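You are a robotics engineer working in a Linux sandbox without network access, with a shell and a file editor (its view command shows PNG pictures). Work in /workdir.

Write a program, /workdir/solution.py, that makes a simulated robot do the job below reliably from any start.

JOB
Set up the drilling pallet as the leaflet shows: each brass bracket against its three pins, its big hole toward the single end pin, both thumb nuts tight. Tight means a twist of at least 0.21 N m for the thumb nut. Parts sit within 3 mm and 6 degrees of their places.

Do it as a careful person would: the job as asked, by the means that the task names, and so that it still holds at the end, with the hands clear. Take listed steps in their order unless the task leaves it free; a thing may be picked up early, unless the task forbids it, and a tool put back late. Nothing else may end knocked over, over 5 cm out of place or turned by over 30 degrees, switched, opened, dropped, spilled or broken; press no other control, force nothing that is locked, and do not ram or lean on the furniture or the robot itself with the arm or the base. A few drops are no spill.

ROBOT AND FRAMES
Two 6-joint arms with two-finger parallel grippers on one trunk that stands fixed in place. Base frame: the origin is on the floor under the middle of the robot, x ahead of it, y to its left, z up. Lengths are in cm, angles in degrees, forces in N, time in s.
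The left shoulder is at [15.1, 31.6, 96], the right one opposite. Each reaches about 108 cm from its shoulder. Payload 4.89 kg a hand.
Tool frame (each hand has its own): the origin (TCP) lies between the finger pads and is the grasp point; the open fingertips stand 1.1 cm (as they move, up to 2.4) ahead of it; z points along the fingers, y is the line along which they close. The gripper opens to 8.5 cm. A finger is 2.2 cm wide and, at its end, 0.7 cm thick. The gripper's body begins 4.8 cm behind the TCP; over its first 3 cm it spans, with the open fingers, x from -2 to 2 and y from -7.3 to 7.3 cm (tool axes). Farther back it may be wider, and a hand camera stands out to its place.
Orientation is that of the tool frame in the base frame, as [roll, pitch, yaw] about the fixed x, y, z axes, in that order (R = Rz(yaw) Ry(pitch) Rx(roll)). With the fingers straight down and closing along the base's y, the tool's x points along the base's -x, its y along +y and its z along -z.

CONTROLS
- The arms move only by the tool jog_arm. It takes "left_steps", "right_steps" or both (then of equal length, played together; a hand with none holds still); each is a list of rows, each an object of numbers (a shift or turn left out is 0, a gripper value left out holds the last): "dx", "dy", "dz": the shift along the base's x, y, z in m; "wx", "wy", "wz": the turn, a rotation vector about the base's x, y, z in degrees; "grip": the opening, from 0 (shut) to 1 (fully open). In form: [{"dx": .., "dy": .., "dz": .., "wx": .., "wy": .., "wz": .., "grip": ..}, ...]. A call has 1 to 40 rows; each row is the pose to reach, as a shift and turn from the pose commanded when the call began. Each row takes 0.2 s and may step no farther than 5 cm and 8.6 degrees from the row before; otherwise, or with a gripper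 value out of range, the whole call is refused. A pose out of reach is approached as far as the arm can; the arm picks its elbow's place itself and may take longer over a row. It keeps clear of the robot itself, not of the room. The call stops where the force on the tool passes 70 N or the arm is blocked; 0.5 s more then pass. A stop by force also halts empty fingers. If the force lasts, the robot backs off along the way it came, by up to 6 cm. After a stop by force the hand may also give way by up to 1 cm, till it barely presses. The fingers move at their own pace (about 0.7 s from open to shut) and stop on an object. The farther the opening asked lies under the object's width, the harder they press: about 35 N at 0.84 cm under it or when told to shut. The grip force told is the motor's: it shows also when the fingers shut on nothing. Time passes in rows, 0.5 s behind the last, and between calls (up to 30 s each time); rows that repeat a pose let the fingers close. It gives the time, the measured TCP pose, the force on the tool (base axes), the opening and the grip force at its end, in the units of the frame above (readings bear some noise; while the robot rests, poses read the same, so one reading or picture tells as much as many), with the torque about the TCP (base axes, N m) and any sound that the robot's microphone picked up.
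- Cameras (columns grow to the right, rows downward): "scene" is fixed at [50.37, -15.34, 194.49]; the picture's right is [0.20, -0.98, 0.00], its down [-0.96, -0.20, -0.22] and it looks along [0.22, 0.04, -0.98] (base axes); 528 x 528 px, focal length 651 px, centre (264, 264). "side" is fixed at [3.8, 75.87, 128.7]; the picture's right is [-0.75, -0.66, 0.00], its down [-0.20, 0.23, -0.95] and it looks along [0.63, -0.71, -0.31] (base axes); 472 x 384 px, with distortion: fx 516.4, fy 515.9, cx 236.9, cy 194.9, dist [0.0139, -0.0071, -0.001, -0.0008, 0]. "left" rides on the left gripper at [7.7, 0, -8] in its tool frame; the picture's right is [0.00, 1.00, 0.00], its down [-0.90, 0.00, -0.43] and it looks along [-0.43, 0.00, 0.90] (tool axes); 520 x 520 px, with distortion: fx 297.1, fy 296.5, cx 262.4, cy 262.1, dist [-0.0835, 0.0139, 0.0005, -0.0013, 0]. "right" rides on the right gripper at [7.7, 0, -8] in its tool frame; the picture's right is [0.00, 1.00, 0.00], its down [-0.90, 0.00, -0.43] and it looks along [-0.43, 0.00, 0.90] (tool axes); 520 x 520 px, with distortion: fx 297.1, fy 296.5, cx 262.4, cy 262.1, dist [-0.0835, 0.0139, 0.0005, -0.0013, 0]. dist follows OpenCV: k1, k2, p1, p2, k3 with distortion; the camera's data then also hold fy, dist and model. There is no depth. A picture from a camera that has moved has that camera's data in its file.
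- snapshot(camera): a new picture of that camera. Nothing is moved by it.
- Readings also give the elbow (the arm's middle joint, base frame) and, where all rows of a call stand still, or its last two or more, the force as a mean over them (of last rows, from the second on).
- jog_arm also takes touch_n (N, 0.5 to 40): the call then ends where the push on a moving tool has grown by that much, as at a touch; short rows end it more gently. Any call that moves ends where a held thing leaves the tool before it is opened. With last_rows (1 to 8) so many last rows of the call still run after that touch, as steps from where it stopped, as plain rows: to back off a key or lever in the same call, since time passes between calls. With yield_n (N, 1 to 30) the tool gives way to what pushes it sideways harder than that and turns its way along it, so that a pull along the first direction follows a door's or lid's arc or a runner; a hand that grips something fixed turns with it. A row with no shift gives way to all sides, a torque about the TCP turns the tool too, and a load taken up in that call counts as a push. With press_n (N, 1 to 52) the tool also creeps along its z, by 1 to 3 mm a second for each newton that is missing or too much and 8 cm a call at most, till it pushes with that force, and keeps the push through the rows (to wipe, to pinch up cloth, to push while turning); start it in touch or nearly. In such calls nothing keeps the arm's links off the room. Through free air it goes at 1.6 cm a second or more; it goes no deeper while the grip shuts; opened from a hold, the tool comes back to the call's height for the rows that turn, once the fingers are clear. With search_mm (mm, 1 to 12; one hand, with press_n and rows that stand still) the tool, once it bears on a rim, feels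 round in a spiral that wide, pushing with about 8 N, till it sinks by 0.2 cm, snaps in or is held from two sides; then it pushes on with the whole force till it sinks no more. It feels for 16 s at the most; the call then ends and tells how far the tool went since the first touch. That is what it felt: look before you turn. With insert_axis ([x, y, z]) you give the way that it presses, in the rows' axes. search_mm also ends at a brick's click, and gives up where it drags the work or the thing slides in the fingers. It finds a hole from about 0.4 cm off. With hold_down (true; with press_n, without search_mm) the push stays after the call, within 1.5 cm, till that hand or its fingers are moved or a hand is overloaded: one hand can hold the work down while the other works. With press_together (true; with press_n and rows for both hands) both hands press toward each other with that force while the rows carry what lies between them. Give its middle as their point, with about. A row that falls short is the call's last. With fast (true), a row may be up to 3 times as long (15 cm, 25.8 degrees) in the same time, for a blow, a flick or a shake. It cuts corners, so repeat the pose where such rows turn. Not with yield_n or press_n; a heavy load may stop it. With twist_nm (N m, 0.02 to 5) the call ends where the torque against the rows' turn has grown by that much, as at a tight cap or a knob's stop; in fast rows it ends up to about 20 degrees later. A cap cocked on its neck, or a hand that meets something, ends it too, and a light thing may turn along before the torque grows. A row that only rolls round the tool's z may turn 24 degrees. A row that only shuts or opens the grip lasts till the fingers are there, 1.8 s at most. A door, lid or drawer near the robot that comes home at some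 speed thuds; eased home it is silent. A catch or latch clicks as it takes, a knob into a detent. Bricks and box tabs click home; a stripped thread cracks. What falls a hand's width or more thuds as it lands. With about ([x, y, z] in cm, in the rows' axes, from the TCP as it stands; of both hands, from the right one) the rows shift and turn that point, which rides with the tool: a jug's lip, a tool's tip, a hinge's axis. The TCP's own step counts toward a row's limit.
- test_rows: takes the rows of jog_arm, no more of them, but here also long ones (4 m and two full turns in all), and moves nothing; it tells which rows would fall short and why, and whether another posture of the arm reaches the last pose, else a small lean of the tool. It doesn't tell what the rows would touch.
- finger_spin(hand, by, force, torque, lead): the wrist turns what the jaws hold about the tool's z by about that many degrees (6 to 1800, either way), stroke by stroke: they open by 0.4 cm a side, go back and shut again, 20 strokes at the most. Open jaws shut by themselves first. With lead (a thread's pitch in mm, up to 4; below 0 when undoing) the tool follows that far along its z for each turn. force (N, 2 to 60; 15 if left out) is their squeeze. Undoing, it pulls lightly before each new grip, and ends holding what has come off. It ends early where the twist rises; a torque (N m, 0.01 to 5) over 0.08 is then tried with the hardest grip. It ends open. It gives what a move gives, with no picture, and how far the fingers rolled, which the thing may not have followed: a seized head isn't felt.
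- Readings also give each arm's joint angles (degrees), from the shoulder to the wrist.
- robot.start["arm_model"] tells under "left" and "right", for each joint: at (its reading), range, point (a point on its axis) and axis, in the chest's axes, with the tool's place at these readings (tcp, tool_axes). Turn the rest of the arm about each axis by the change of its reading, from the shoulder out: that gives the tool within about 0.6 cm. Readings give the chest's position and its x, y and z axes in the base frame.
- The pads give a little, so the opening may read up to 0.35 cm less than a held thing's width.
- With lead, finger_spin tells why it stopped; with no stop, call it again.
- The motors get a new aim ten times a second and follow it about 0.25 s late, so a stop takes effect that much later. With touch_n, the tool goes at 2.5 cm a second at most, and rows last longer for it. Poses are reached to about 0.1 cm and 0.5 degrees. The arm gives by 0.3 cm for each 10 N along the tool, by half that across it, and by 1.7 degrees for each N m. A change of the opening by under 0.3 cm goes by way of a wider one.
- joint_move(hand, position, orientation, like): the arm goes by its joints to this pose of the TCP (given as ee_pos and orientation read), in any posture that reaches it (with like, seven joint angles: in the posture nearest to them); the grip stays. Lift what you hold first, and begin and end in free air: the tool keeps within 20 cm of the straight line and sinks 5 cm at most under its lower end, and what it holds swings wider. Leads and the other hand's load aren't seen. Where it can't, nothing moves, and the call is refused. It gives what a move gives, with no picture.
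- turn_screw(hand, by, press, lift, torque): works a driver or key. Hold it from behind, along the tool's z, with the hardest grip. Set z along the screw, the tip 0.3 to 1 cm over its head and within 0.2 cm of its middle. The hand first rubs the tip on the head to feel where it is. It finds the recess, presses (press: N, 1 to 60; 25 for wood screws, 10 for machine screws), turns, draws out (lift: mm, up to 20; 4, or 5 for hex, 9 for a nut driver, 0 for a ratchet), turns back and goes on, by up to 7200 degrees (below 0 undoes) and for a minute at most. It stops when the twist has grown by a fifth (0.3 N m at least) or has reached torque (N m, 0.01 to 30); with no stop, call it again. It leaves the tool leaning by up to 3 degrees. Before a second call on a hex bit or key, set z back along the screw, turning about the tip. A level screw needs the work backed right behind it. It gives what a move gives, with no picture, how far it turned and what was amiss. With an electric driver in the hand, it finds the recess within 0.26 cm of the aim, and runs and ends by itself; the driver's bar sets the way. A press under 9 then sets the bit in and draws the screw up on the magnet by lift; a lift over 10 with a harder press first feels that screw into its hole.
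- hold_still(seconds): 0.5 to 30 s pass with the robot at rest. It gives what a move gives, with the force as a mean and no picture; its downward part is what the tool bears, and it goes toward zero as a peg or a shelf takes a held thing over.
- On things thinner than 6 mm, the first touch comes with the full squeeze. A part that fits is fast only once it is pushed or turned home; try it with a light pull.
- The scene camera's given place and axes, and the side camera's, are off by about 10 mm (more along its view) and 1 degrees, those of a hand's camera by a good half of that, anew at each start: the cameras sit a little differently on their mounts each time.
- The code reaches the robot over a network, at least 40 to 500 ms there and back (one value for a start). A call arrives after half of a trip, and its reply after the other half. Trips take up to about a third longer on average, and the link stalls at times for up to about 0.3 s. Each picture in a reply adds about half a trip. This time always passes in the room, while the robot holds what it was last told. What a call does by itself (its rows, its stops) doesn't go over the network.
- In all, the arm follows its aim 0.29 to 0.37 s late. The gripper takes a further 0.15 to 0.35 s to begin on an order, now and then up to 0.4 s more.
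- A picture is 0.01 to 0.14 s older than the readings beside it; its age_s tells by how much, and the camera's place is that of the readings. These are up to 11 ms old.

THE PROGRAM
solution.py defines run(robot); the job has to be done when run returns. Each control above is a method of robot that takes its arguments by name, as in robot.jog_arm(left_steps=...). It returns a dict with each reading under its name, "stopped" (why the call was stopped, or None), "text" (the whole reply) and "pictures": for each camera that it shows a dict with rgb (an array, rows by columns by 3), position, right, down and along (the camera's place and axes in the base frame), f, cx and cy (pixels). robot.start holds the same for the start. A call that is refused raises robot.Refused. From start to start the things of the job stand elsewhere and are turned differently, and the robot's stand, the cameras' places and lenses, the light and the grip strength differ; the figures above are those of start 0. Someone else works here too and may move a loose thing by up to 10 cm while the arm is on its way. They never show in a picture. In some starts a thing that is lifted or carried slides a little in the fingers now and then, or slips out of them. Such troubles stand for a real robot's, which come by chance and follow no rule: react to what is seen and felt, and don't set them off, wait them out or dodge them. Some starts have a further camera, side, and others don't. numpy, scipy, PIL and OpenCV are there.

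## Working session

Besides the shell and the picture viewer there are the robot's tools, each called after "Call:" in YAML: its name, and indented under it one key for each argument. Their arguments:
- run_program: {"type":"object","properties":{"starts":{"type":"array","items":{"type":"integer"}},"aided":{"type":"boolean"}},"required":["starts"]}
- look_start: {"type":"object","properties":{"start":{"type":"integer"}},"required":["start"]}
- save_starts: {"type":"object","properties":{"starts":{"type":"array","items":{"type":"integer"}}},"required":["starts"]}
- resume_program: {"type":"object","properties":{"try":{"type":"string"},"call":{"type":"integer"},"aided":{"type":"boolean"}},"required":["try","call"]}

Start 0 reads:
time: 0.0
left_ee_pos: [42.4, 55.94, 111.55]
left_orientation: [-180.0, 0.0, -180.0]
left_wrist_force: [-0.1, 0.3, -0.7]
left_ft_torque: [0.03, 0.0, -0.03]
left_opening: 8.51
left_grasp_force: 0.0
left_joint angles: [-41.1, -17.3, 0.0, 108.5, 91.3, 90.0, -41.1]
left_elbow: [-2.88, 33.04, 136.66]
right_ee_pos: [65.63, -35.9, 104.07]
right_orientation: [-179.8, 0.1, -180.0]
right_wrist_force: [0.2, 0.1, 0.3]
right_ft_torque: [-0.01, 0.05, 0.0]
right_opening: 8.52
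right_grasp_force: 0.0
right_joint angles: [-7.0, 14.0, 0.0, 89.3, 103.3, 90.2, -7.0]
right_elbow: [16.31, -42.66, 137.02]
chest position: [0.0, -0.0, 96.01]
chest axes: [[1.0, -0.0004, 0.0], [0.0004, 1.0, 0.0], [0.0, 0.0, 1.0]]
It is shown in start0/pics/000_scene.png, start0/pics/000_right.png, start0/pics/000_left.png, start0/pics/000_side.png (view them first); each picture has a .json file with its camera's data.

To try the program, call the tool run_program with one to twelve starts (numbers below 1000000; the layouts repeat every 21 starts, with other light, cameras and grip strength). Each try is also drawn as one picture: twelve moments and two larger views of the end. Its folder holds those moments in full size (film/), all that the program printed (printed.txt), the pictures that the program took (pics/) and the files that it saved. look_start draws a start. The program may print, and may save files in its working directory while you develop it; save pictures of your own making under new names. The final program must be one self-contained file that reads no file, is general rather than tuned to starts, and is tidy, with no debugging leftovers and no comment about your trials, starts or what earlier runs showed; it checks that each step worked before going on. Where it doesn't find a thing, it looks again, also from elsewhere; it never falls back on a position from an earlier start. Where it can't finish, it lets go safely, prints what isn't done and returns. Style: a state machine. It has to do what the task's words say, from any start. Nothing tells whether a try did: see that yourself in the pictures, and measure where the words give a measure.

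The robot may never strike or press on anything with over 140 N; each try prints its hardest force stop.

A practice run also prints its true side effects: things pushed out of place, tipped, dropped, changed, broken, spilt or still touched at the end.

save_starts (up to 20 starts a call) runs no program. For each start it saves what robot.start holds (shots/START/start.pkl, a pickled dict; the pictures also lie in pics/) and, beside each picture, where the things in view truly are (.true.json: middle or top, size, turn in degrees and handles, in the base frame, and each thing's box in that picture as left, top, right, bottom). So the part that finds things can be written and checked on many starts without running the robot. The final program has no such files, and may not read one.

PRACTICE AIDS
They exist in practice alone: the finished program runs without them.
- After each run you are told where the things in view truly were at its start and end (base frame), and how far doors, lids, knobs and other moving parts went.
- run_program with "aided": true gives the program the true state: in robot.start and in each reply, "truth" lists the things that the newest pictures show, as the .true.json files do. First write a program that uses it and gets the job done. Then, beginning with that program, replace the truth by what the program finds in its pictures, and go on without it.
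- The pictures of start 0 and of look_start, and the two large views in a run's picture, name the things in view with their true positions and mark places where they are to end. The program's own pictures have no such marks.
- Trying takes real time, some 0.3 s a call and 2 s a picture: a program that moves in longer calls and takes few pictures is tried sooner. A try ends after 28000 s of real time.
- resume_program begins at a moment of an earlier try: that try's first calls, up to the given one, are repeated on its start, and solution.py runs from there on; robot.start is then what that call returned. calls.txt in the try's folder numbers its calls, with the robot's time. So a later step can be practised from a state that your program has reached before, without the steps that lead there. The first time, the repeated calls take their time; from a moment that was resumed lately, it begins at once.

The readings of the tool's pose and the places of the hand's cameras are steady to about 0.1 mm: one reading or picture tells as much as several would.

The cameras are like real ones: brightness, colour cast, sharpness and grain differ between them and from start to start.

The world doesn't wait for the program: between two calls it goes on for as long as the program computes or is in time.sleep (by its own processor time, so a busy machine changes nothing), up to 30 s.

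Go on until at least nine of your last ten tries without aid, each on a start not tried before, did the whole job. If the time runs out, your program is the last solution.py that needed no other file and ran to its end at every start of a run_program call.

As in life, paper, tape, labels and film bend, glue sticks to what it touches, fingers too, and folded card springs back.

```bash
cd /workdir; ls -laR . | head -50; cat start0/pics/*.json; nproc; python3 -c "import cv2, scipy, numpy; print(cv2.__version__, scipy.__version__, numpy.__version__)"
```

```text
.:
total 16
drwxr-xr-x  4 agent agent 4096 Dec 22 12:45 .
drwxr-xr-x 22 root  root  4096 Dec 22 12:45 ..
drwxr-xr-x  2 agent agent 4096 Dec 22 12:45 pics
drwxr-xr-x  3 agent agent 4096 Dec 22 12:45 start0

./pics:
total 8
drwxr-xr-x 2 agent agent 4096 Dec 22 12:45 .
drwxr-xr-x 4 agent agent 4096 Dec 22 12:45 ..

./start0:
total 12
drwxr-xr-x 3 agent agent 4096 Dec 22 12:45 .
drwxr-xr-x 4 agent agent 4096 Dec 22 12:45 ..
drwxr-xr-x 2 agent agent 4096 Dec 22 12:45 pics

./start0/pics:
total 1300
drwxr-xr-x 2 agent agent   4096 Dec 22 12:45 .
drwxr-xr-x 3 agent agent   4096 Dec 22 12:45 ..
-rw-r--r-- 1 agent agent    272 Jan  1  1970 000_left.json
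-rw-r--r-- 1 agent agent 316283 Jan  1  1970 000_left.png
-rw-r--r-- 1 agent agent    273 Jan  1  1970 000_right.json
-rw-r--r-- 1 agent agent 332031 Jan  1  1970 000_right.png
-rw-r--r-- 1 agent agent    197 Jan  1  1970 000_scene.json
-rw-r--r-- 1 agent agent 377535 Jan  1  1970 000_scene.png
-rw-r--r-- 1 agent agent    272 Jan  1  1970 000_side.json
-rw-r--r-- 1 agent agent 268543 Jan  1  1970 000_side.png
{"position": [34.59, 55.98, 119.52], "right": [0.0003, 1.0, 0.0009], "down": [0.9023, -0.0007, 0.4312], "along": [0.4312, 0.0007, -0.9023], "f": 297.1, "cx": 262.4, "cy": 262.1, "fy": 296.5, "dist": [-0.0835, 0.0139, 0.0005, -0.0013, 0], "model": "radial", "age_s": 0.046}{"position": [57.93, -35.87, 112.05], "right": [0.0005, 1.0, -0.0023], "down": [0.9021, 0.0006, 0.4316], "along": [0.4316, -0.0024, -0.9021], "f": 297.1, "cx": 262.4, "cy": 262.1, "fy": 296.5, "dist": [-0.0835, 0.0139, 0.0005, -0.0013, 0], "model": "radial", "age_s": 0.04}{"position": [50.37, -15.34, 194.49], "right": [0.2013, -0.9795, 0.0], "down": [-0.9553, -0.1963, -0.2213], "along": [0.2167, 0.0445, -0.9752], "f": 650.8, "cx": 264.0, "cy": 264.0, "age_s": 0.038}{"position": [3.8, 75.87, 128.7], "right": [-0.7523, -0.6588, 0.0], "down": [-0.2048, 0.2339, -0.9504], "along": [0.6261, -0.715, -0.3109], "f": 516.4, "cx": 236.9, "cy": 194.9, "fy": 515.9, "dist": [0.0139, -0.0071, -0.001, -0.0008, 0], "model": "radial", "age_s": 0.054}2
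4.12.0 1.16.1 2.3.5
```

View /workdir/start0/pics/000_scene.png

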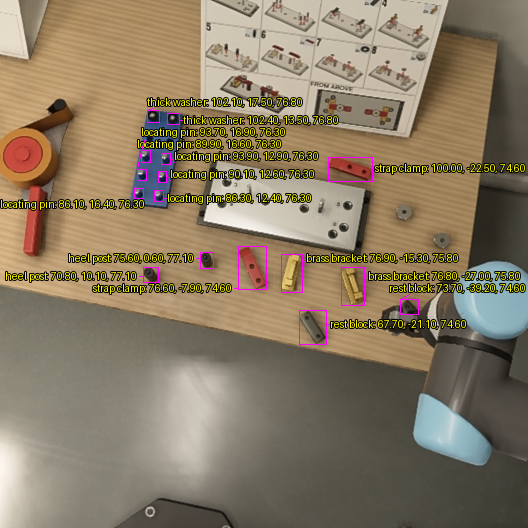

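View /workdir/start0/pics/000_right.png

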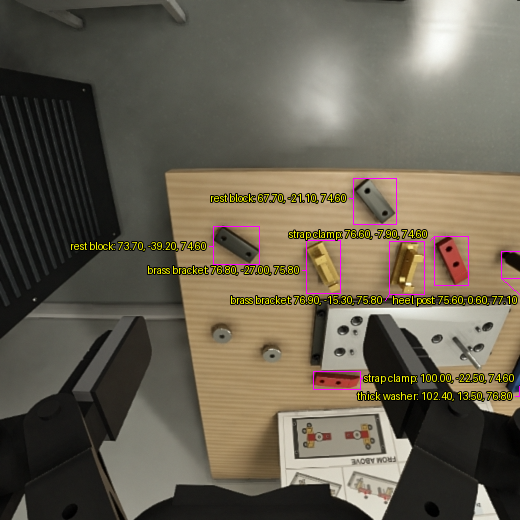

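View /workdir/start0/pics/000_left.png

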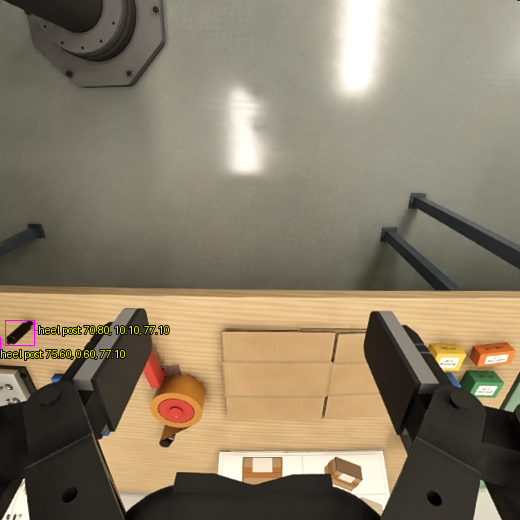

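View /workdir/start0/pics/000_side.png

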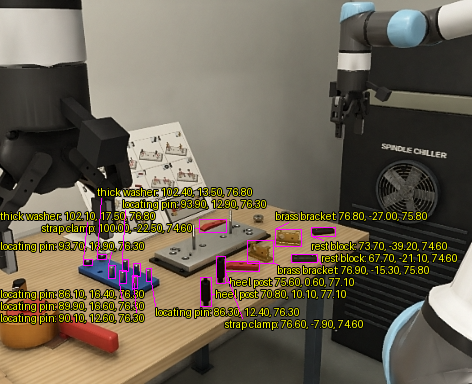

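Call:
save_starts:
  starts: [0,1,2,3,4,5,6,7,8,9,10,11,12,13,14,15,16,17,18,19]

```text
shots/0: start.pkl, pics/000_scene.true.json, pics/000_right.true.json, pics/000_left.true.json, pics/000_side.true.json
shots/1: start.pkl, pics/000_scene.true.json, pics/000_right.true.json, pics/000_left.true.json, pics/000_side.true.json
shots/2: start.pkl, pics/000_scene.true.json, pics/000_right.true.json, pics/000_left.true.json, pics/000_side.true.json
shots/3: start.pkl, pics/000_scene.true.json, pics/000_right.true.json, pics/000_left.true.json, pics/000_side.true.json
shots/4: start.pkl, pics/000_scene.true.json, pics/000_right.true.json, pics/000_left.true.json, pics/000_side.true.json
shots/5: start.pkl, pics/000_scene.true.json, pics/000_right.true.json, pics/000_left.true.json, pics/000_side.true.json
shots/6: start.pkl, pics/000_scene.true.json, pics/000_right.true.json, pics/000_left.true.json, pics/000_side.true.json
shots/7: start.pkl, pics/000_scene.true.json, pics/000_right.true.json, pics/000_left.true.json, pics/000_side.true.json
shots/8: start.pkl, pics/000_scene.true.json, pics/000_right.true.json, pics/000_left.true.json, pics/000_side.true.json
shots/9: start.pkl, pics/000_scene.true.json, pics/000_right.true.json, pics/000_left.true.json, pics/000_side.true.json
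shots/10: start.pkl, pics/000_scene.true.json, pics/000_right.true.json, pics/000_left.true.json, pics/000_side.true.json
shots/11: start.pkl, pics/000_scene.true.json, pics/000_right.true.json, pics/000_left.true.json, pics/000_side.true.json
shots/12: start.pkl, pics/000_scene.true.json, pics/000_right.true.json, pics/000_left.true.json, pics/000_side.true.json
shots/13: start.pkl, pics/000_scene.true.json, pics/000_right.true.json, pics/000_left.true.json, pics/000_side.true.json
shots/14: start.pkl, pics/000_scene.true.json, pics/000_right.true.json, pics/000_left.true.json, pics/000_side.true.json
shots/15: start.pkl, pics/000_scene.true.json, pics/000_right.true.json, pics/000_left.true.json, pics/000_side.true.json
shots/16: start.pkl, pics/000_scene.true.json, pics/000_right.true.json, pics/000_left.true.json, pics/000_side.true.json
shots/17: start.pkl, pics/000_scene.true.json, pics/000_right.true.json, pics/000_left.true.json, pics/000_side.true.json
shots/18: start.pkl, pics/000_scene.true.json, pics/000_right.true.json, pics/000_left.true.json, pics/000_side.true.json
shots/19: start.pkl, pics/000_scene.true.json, pics/000_right.true.json, pics/000_left.true.json, pics/000_side.true.json
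```

Call:
save_starts:
  starts: [20,21,22,23,24,25,26,27,28,29,30,31,32,33,34,35,36,37,38,39]

```text
shots/20: start.pkl, pics/000_scene.true.json, pics/000_right.true.json, pics/000_left.true.json, pics/000_side.true.json
shots/21: start.pkl, pics/000_scene.true.json, pics/000_right.true.json, pics/000_left.true.json, pics/000_side.true.json
shots/22: start.pkl, pics/000_scene.true.json, pics/000_right.true.json, pics/000_left.true.json, pics/000_side.true.json
shots/23: start.pkl, pics/000_scene.true.json, pics/000_right.true.json, pics/000_left.true.json, pics/000_side.true.json
shots/24: start.pkl, pics/000_scene.true.json, pics/000_right.true.json, pics/000_left.true.json, pics/000_side.true.json
shots/25: start.pkl, pics/000_scene.true.json, pics/000_right.true.json, pics/000_left.true.json, pics/000_side.true.json
shots/26: start.pkl, pics/000_scene.true.json, pics/000_right.true.json, pics/000_left.true.json, pics/000_side.true.json
shots/27: start.pkl, pics/000_scene.true.json, pics/000_right.true.json, pics/000_left.true.json, pics/000_side.true.json
shots/28: start.pkl, pics/000_scene.true.json, pics/000_right.true.json, pics/000_left.true.json, pics/000_side.true.json
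shots/29: start.pkl, pics/000_scene.true.json, pics/000_right.true.json, pics/000_left.true.json, pics/000_side.true.json
shots/30: start.pkl, pics/000_scene.true.json, pics/000_right.true.json, pics/000_left.true.json, pics/000_side.true.json
shots/31: start.pkl, pics/000_scene.true.json, pics/000_right.true.json, pics/000_left.true.json, pics/000_side.true.json
shots/32: start.pkl, pics/000_scene.true.json, pics/000_right.true.json, pics/000_left.true.json, pics/000_side.true.json
shots/33: start.pkl, pics/000_scene.true.json, pics/000_right.true.json, pics/000_left.true.json, pics/000_side.true.json
shots/34: start.pkl, pics/000_scene.true.json, pics/000_right.true.json, pics/000_left.true.json, pics/000_side.true.json
shots/35: start.pkl, pics/000_scene.true.json, pics/000_right.true.json, pics/000_left.true.json, pics/000_side.true.json
shots/36: start.pkl, pics/000_scene.true.json, pics/000_right.true.json, pics/000_left.true.json, pics/000_side.true.json
shots/37: start.pkl, pics/000_scene.true.json, pics/000_right.true.json, pics/000_left.true.json, pics/000_side.true.json
shots/38: start.pkl, pics/000_scene.true.json, pics/000_right.true.json, pics/000_left.true.json, pics/000_side.true.json
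shots/39: start.pkl, pics/000_scene.true.json, pics/000_right.true.json, pics/000_left.true.json, pics/000_side.true.json
```

```bash
cd /workdir; ls shots/0 shots/0/pics; cat shots/0/pics/000_scene.true.json; echo; python3 -c "
import pickle
d=pickle.load(open('shots/0/start.pkl','rb'))
for k,v in d.items():
    if k=='pictures':
        for c,p in v.items(): print(c,{a:(b if a!='rgb' else b.shape) for a,b in p.items()})
    else: print(k,repr(v))
"
```

```text
shots/0:
pics
start.pkl

shots/0/pics:
000_left.json
000_left.png
000_left.true.json
000_right.json
000_right.png
000_right.true.json
000_scene.json
000_scene.png
000_scene.true.json
000_side.json
000_side.png
000_side.true.json
{"time_s": 0.0, "things": [{"name": "locating pin", "centre": [86.1, 16.4, 76.3], "size": [1.2, 1.2, 3.8], "yaw": -86.0, "tilt": 0, "foot_top_z": [74.4, 78.2], "box": [134, 188, 143, 198]}, {"name": "locating pin", "centre": [89.9, 16.6, 76.3], "size": [1.2, 1.2, 3.8], "yaw": -86.0, "tilt": 0, "foot_top_z": [74.4, 78.2], "box": [137, 169, 146, 180]}, {"name": "locating pin", "centre": [93.7, 16.9, 76.3], "size": [1.2, 1.2, 3.8], "yaw": -86.0, "tilt": 0, "foot_top_z": [74.4, 78.2], "box": [141, 150, 150, 162]}, {"name": "heel post", "centre": [75.6, 0.6, 77.1], "size": [2.0, 2.0, 6.3], "yaw": 161.0, "tilt": 0, "foot_top_z": [74.0, 80.3], "box": [200, 252, 213, 268]}, {"name": "rest block", "centre": [67.7, -21.1, 74.6], "size": [2.2, 6.0, 1.2], "yaw": -47.0, "tilt": 0, "foot_top_z": [74.0, 75.2], "box": [299, 310, 326, 344]}, {"name": "brass bracket", "centre": [76.9, -15.3, 75.8], "size": [2.4, 6.6, 3.6], "yaw": -94.0, "tilt": 0, "foot_top_z": [74.0, 77.6], "box": [281, 254, 302, 292]}, {"name": "strap clamp", "centre": [100.0, -22.5, 74.6], "size": [8.2, 2.2, 1.2], "yaw": -99.0, "tilt":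 0, "foot_top_z": [74.0, 75.2], "box": [328, 157, 372, 181]}, {"name": "thick washer", "centre": [102.1, 17.5, 76.8], "size": [2.3, 2.3, 0.4], "yaw": -86.0, "tilt": 0, "foot_top_z": [76.6, 77.0], "box": [147, 110, 159, 122]}, {"name": "locating pin", "centre": [86.3, 12.4, 76.3], "size": [1.2, 1.2, 3.8], "yaw": -86.0, "tilt": 0, "foot_top_z": [74.4, 78.2], "box": [154, 190, 163, 201]}, {"name": "locating pin", "centre": [90.1, 12.6, 76.3], "size": [1.2, 1.2, 3.8], "yaw": -86.0, "tilt": 0, "foot_top_z": [74.4, 78.2], "box": [158, 171, 166, 182]}, {"name": "locating pin", "centre": [93.9, 12.9, 76.3], "size": [1.2, 1.2, 3.8], "yaw": -86.0, "tilt": 0, "foot_top_z": [74.4, 78.2], "box": [161, 153, 170, 164]}, {"name": "heel post", "centre": [70.8, 10.1, 77.1], "size": [2.0, 2.0, 6.3], "yaw": -160.0, "tilt": 0, "foot_top_z": [74.0, 80.3], "box": [143, 267, 158, 282]}, {"name": "rest block", "centre": [73.7, -39.2, 74.6], "size": [2.2, 6.0, 1.2], "yaw": 144.0, "tilt": 0, "foot_top_z": [74.0, 75.2], "box": [400, 299, 418, 314]}, {"name": "brass bracket", "centre": [76.8, -27.0, 75.8], "size": [2.4, 6.6, 3.6], "yaw": -63.0, "tilt": 0, "foot_top_z": [74.0, 77.6], "box": [341, 267, 364, 305]}, {"name": "strap clamp", "centre": [76.6, -7.9, 74.6], "size": [8.2, 2.2, 1.2], "yaw": -144.0, "tilt": 0, "foot_top_z": [74.0, 75.2], "box": [238, 246, 266, 289]}, {"name": "thick washer", "centre": [102.4, 13.5, 76.8], "size": [2.3, 2.3, 0.4], "yaw": -86.0, "tilt": 0, "foot_top_z": [76.6, 77.0], "box": [167, 113, 179, 124]}]}
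stopped None
text 'time: 0.0\nleft_ee_pos: [42.4, 55.94, 111.55]\nleft_orientation: [-180.0, 0.0, -180.0]\nleft_wrist_force: [-0.1, 0.3, -0.7]\nleft_ft_torque: [0.03, 0.0, -0.03]\nleft_opening: 8.51\nleft_grasp_force: 0.0\nleft_joint angles: [-41.1, -17.3, 0.0, 108.5, 91.3, 90.0, -41.1]\nleft_elbow: [-2.88, 33.04, 136.66]\nright_ee_pos: [65.63, -35.9, 104.07]\nright_orientation: [-179.8, 0.1, -180.0]\nright_wrist_force: [0.2, 0.1, 0.3]\nright_ft_torque: [-0.01, 0.05, 0.0]\nright_opening: 8.52\nright_grasp_force: 0.0\nright_joint angles: [-7.0, 14.0, 0.0, 89.3, 103.3, 90.2, -7.0]\nright_elbow: [16.31, -42.66, 137.02]\nchest position: [0.0, -0.0, 96.01]\nchest axes: [[1.0, -0.0004, 0.0], [0.0004, 1.0, 0.0], [0.0, 0.0, 1.0]]'
time 0.0
left_ee_pos [42.4, 55.94, 111.55]
left_orientation [-180.0, 0.0, -180.0]
left_wrist_force [-0.1, 0.3, -0.7]
left_ft_torque [0.03, 0.0, -0.03]
left_opening 8.51
left_grasp_force 0.0
left_joint angles [-41.1, -17.3, 0.0, 108.5, 91.3, 90.0, -41.1]
left_elbow [-2.88, 33.04, 136.66]
right_ee_pos [65.63, -35.9, 104.07]
right_orientation [-179.8, 0.1, -180.0]
right_wrist_force [0.2, 0.1, 0.3]
right_ft_torque [-0.01, 0.05, 0.0]
right_opening 8.52
right_grasp_force 0.0
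right_joint angles [-7.0, 14.0, 0.0, 89.3, 103.3, 90.2, -7.0]
right_elbow [16.31, -42.66, 137.02]
chest position [0.0, -0.0, 96.01]
chest axes [[1.0, -0.0004, 0.0], [0.0004, 1.0, 0.0], [0.0, 0.0, 1.0]]
scene {'position': array([ 50.37, -15.34, 194.49]), 'right': array([ 0.2013, -0.9795,  0.    ]), 'down': array([-0.9553, -0.1963, -0.2213]), 'along': array([ 0.2167,  0.0445, -0.9752]), 'f': 650.8, 'cx': 264.0, 'cy': 264.0, 'age_s': 0.038, 'rgb': (528, 528, 3)}
right {'position': array([ 57.93, -35.87, 112.05]), 'right': array([ 5.0e-04,  1.0e+00, -2.3e-03]), 'down': array([9.021e-01, 6.000e-04, 4.316e-01]), 'along': array([ 0.4316, -0.0024, -0.9021]), 'f': 297.1, 'cx': 262.4, 'cy': 262.1, 'fy': 296.5, 'dist': array([-0.0835,  0.0139,  0.0005, -0.0013,  0.    ]), 'model': 'radial', 'age_s': 0.04, 'rgb': (520, 520, 3)}
left {'position': array([ 34.59,  55.98, 119.52]), 'right': array([3.e-04, 1.e+00, 9.e-04]), 'down': array([ 9.023e-01, -7.000e-04,  4.312e-01]), 'along': array([ 4.312e-01,  7.000e-04, -9.023e-01]), 'f': 297.1, 'cx': 262.4, 'cy': 262.1, 'fy': 296.5, 'dist': array([-0.0835,  0.0139,  0.0005, -0.0013,  0.    ]), 'model': 'radial', 'age_s': 0.046, 'rgb': (520, 520, 3)}
side {'position': array([  3.8 ,  75.87, 128.7 ]), 'right': array([-0.7523, -0.6588,  0.    ]), 'down': array([-0.2048,  0.2339, -0.9504]), 'along': array([ 0.6261, -0.715 , -0.3109]), 'f': 516.4, 'cx': 236.9, 'cy': 194.9, 'fy': 515.9, 'dist': array([ 0.0139, -0.0071, -0.001 , -0.0008,  0.    ]), 'model': 'radial', 'age_s': 0.054, 'rgb': (384, 472, 3)}
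arm_model {'left': {'at': [-41.11, -17.28, 0.0, 108.52, 91.27, 90.0, -41.11], 'range': [[-170.0, 170.0], [-95.0, 112.0], [0.0, 0.0], [2.0, 164.0], [-66.0, 273.0], [-170.0, 170.0], [-175.0, 175.0]], 'point': [[6.0, 42.0, 0.0], [15.07, 31.6, 0.0], [15.07, 31.6, 0.0], [-3.05, 33.17, 40.58], [26.48, 58.94, 39.73], [34.83, 49.37, 39.73], [42.37, 55.95, 29.73]], 'axis': [[0.0, 0.0, -1.0], [-0.6575, 0.7535, 0.0], [0.0, 0.0, 0.0], [-0.6575, 0.7535, 0.0], [0.6575, -0.7535, 0.0], [0.7535, 0.6575, 0.0004], [-0.0003, -0.0003, 1.0]], 'slides': [False, False, False, False, False, False, False], 'tcp': [42.37, 55.95, 15.53], 'tool_axes': [[-1.0, 0.0001, -0.0003], [0.0001, 1.0, 0.0003], [0.0003, 0.0003, -1.0]]}, 'right': {'at': [-6.97, 13.96, 0.0, 89.3, 103.35, 90.16, -6.98], 'range': [[-170.0, 170.0], [-95.0, 112.0], [0.0, 0.0], [2.0, 164.0], [-66.0, 273.0], [-170.0, 170.0], [-175.0, 175.0]], 'point': [[6.0, -42.0, 0.0], [7.68, -28.3, 0.0], [7.68, -28.3, 0.0], [16.26, -42.55, 41.24], [54.14, -47.18, 32.26], [55.68, -34.58, 32.26], [65.62, -35.82, 22.27]], 'axis': [[0.0, 0.0, 1.0], [0.1214, 0.9926, 0.0], [0.0, 0.0, 0.0], [0.1214, 0.9926, 0.0], [-0.1214, -0.9926, 0.0], [-0.9926, 0.1214, -0.0016], [0.0012, -0.0029, -1.0]], 'slides': [False, False, False, False, False, False, False], 'tcp': [65.63, -35.86, 8.07], 'tool_axes': [[-1.0, -0.0001, -0.0012], [-0.0001, 1.0, -0.0029], [0.0012, -0.0029, -1.0]]}}
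```

```bash
cd /workdir; mkdir -p v; python3 -c "
import pickle,cv2,numpy as np
for g in range(3):
  ims=[]
  for s in range(g*9,g*9+9):
    d=pickle.load(open(f'shots/{s}/start.pkl','rb'))
    im=d['pictures']['scene']['rgb'][:,:,::-1].copy()
    print(s,im.shape,list(d['pictures']),d['pictures']['scene']['position'],d['pictures']['scene']['f'],d['pictures']['right']['rgb'].shape,d['pictures']['right']['f'],d['left_ee_pos'],d['right_ee_pos'],d['chest position'])
    im=cv2.resize(im,(528,528))
    cv2.putText(im,str(s),(5,20),0,0.7,(0,255,255),2)
    ims.append(im)
  cv2.imwrite(f'v/scenes{g}.png',np.vstack([np.hstack(ims[i*3:i*3+3]) for i in range(3)]))
"
```

```text
0 (528, 528, 3) ['scene', 'right', 'left', 'side'] [ 50.37 -15.34 194.49] 650.8 (520, 520, 3) 297.1 [42.4, 55.94, 111.55] [65.63, -35.9, 104.07] [0.0, -0.0, 96.01]
1 (528, 528, 3) ['scene', 'right', 'left', 'side'] [ 64.81 -40.79 177.22] 482.5 (520, 520, 3) 297.1 [54.8, 11.72, 109.52] [60.96, -28.53, 109.65] [-0.01, 0.02, 96.0]
2 (528, 528, 3) ['scene', 'right', 'left', 'side'] [ 59.42 -18.23 185.78] 528.9 (520, 520, 3) 297.1 [55.37, 8.62, 108.41] [53.09, -34.7, 104.67] [-0.01, 0.01, 96.02]
3 (528, 528, 3) ['scene', 'right', 'left', 'side'] [ 66.36 -22.11 176.75] 486.4 (520, 520, 3) 297.1 [55.33, 8.92, 106.44] [61.05, -42.23, 112.33] [0.01, -0.01, 96.01]
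4 (528, 528, 3) ['scene', 'right', 'left', 'side'] [ 57.46 -10.71 178.91] 622.9 (520, 520, 3) 297.1 [53.61, 16.37, 111.92] [64.29, -30.42, 107.42] [-0.0, -0.03, 96.0]
5 (528, 528, 3) ['scene', 'right', 'left', 'side'] [ 61.3    1.91 178.12] 583.2 (520, 520, 3) 297.1 [61.93, 30.52, 111.48] [61.84, -20.68, 108.31] [0.0, -0.02, 95.99]
6 (528, 528, 3) ['scene', 'right', 'left', 'side'] [ 51.71  -3.13 182.07] 555.3 (520, 520, 3) 297.1 [58.2, 19.77, 111.02] [53.34, -17.19, 108.43] [0.0, 0.01, 96.0]
7 (528, 528, 3) ['scene', 'right', 'left', 'side'] [ 64.1   -0.68 177.14] 553.8 (520, 520, 3) 297.1 [54.16, 14.44, 105.82] [60.52, -35.04, 111.61] [0.01, 0.01, 96.0]
8 (528, 528, 3) ['scene', 'right', 'left', 'side'] [ 46.23  -4.11 175.79] 573.7 (520, 520, 3) 297.1 [53.84, 15.57, 102.84] [54.84, -31.48, 105.42] [-0.01, 0.01, 96.0]
9 (528, 528, 3) ['scene', 'right', 'left', 'side'] [ 39.11 -12.62 176.06] 599.3 (520, 520, 3) 297.1 [53.23, 17.55, 108.14] [55.86, -36.6, 106.75] [0.0, -0.01, 96.0]
10 (528, 528, 3) ['scene', 'right', 'left', 'side'] [ 59.36 -31.04 177.94] 545.6 (520, 520, 3) 297.1 [55.11, 10.17, 107.2] [60.53, -45.0, 104.62] [-0.0, -0.02, 96.0]
11 (528, 528, 3) ['scene', 'right', 'left', 'side'] [ 65.2  -17.36 179.57] 526.6 (520, 520, 3) 297.1 [70.0, 26.2, 102.23] [51.57, -21.95, 107.71] [-0.0, -0.0, 96.01]
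12 (528, 528, 3) ['scene', 'right', 'left', 'side'] [ 53.39 -32.94 180.17] 528.8 (520, 520, 3) 297.1 [52.03, 20.91, 109.17] [51.18, -22.82, 112.18] [0.02, 0.0, 96.01]
13 (528, 528, 3) ['scene', 'right', 'left', 'side'] [ 54.59  -2.38 181.52] 645.6 (520, 520, 3) 297.1 [56.49, 22.93, 105.28] [59.39, -29.3, 103.33] [0.0, 0.01, 96.0]
14 (528, 528, 3) ['scene', 'right', 'left', 'side'] [ 39.04  17.97 232.62] 725.3 (520, 520, 3) 297.1 [41.17, 56.63, 112.16] [67.32, -38.36, 104.54] [0.01, -0.01, 95.98]
15 (528, 528, 3) ['scene', 'right', 'left', 'side'] [ 50.01 -14.83 179.44] 608.9 (520, 520, 3) 297.1 [54.72, 12.14, 110.76] [61.13, -39.25, 106.94] [0.0, -0.0, 95.98]
16 (528, 528, 3) ['scene', 'right', 'left', 'side'] [ 60.72  12.75 178.16] 504.6 (520, 520, 3) 297.1 [55.59, 7.07, 106.03] [62.57, -34.65, 104.69] [-0.02, -0.0, 96.0]
17 (528, 528, 3) ['scene', 'right', 'left', 'side'] [ 56.08  -9.43 175.5 ] 521.4 (520, 520, 3) 297.1 [54.94, 11.11, 106.41] [62.47, -31.57, 106.18] [-0.0, 0.01, 95.98]
18 (528, 528, 3) ['scene', 'right', 'left', 'side'] [ 59.11 -27.14 177.57] 495.8 (520, 520, 3) 297.1 [54.36, 13.68, 112.22] [61.51, -41.02, 107.98] [0.0, 0.02, 96.0]
19 (528, 528, 3) ['scene', 'right', 'left', 'side'] [ 65.18  16.41 170.8 ] 510.6 (520, 520, 3) 297.1 [54.99, 10.93, 101.45] [68.69, -41.55, 102.1] [-0.0, 0.01, 96.0]
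20 (528, 528, 3) ['scene', 'right', 'left', 'side'] [ 44.63   1.33 173.65] 571.7 (520, 520, 3) 297.1 [58.48, 15.96, 108.4] [64.21, -47.39, 110.42] [0.0, -0.01, 96.0]
21 (528, 528, 3) ['scene', 'right', 'left', 'side'] [ 46.13   8.12 175.24] 499.9 (520, 520, 3) 297.1 [53.77, 15.88, 111.84] [53.97, -30.9, 105.67] [0.0, 0.0, 96.01]
22 (528, 528, 3) ['scene', 'right', 'left', 'side'] [ 55.48  11.44 174.48] 468.8 (520, 520, 3) 297.1 [53.28, 17.38, 110.71] [60.58, -38.38, 106.84] [-0.01, -0.01, 96.01]
23 (528, 528, 3) ['scene', 'right', 'left', 'side'] [ 45.61 -12.01 183.04] 599.5 (520, 520, 3) 297.1 [54.9, 11.23, 111.67] [60.27, -33.15, 111.83] [-0.01, -0.01, 96.01]
24 (528, 528, 3) ['scene', 'right', 'left', 'side'] [ 53.65 -19.1  176.48] 539.7 (520, 520, 3) 297.1 [54.02, 14.96, 109.89] [57.47, -37.36, 107.09] [-0.01, 0.01, 96.0]
25 (528, 528, 3) ['scene', 'right', 'left', 'side'] [ 61.38   1.5  174.03] 610.0 (520, 520, 3) 297.1 [55.14, 10.0, 108.2] [67.87, -32.85, 106.93] [0.01, 0.01, 96.0]
26 (528, 528, 3) ['scene', 'right', 'left', 'side'] [ 60.11  -4.23 175.26] 601.1 (520, 520, 3) 297.1 [62.86, 21.13, 102.55] [49.82, -25.71, 111.92] [0.01, -0.0, 96.0]
```

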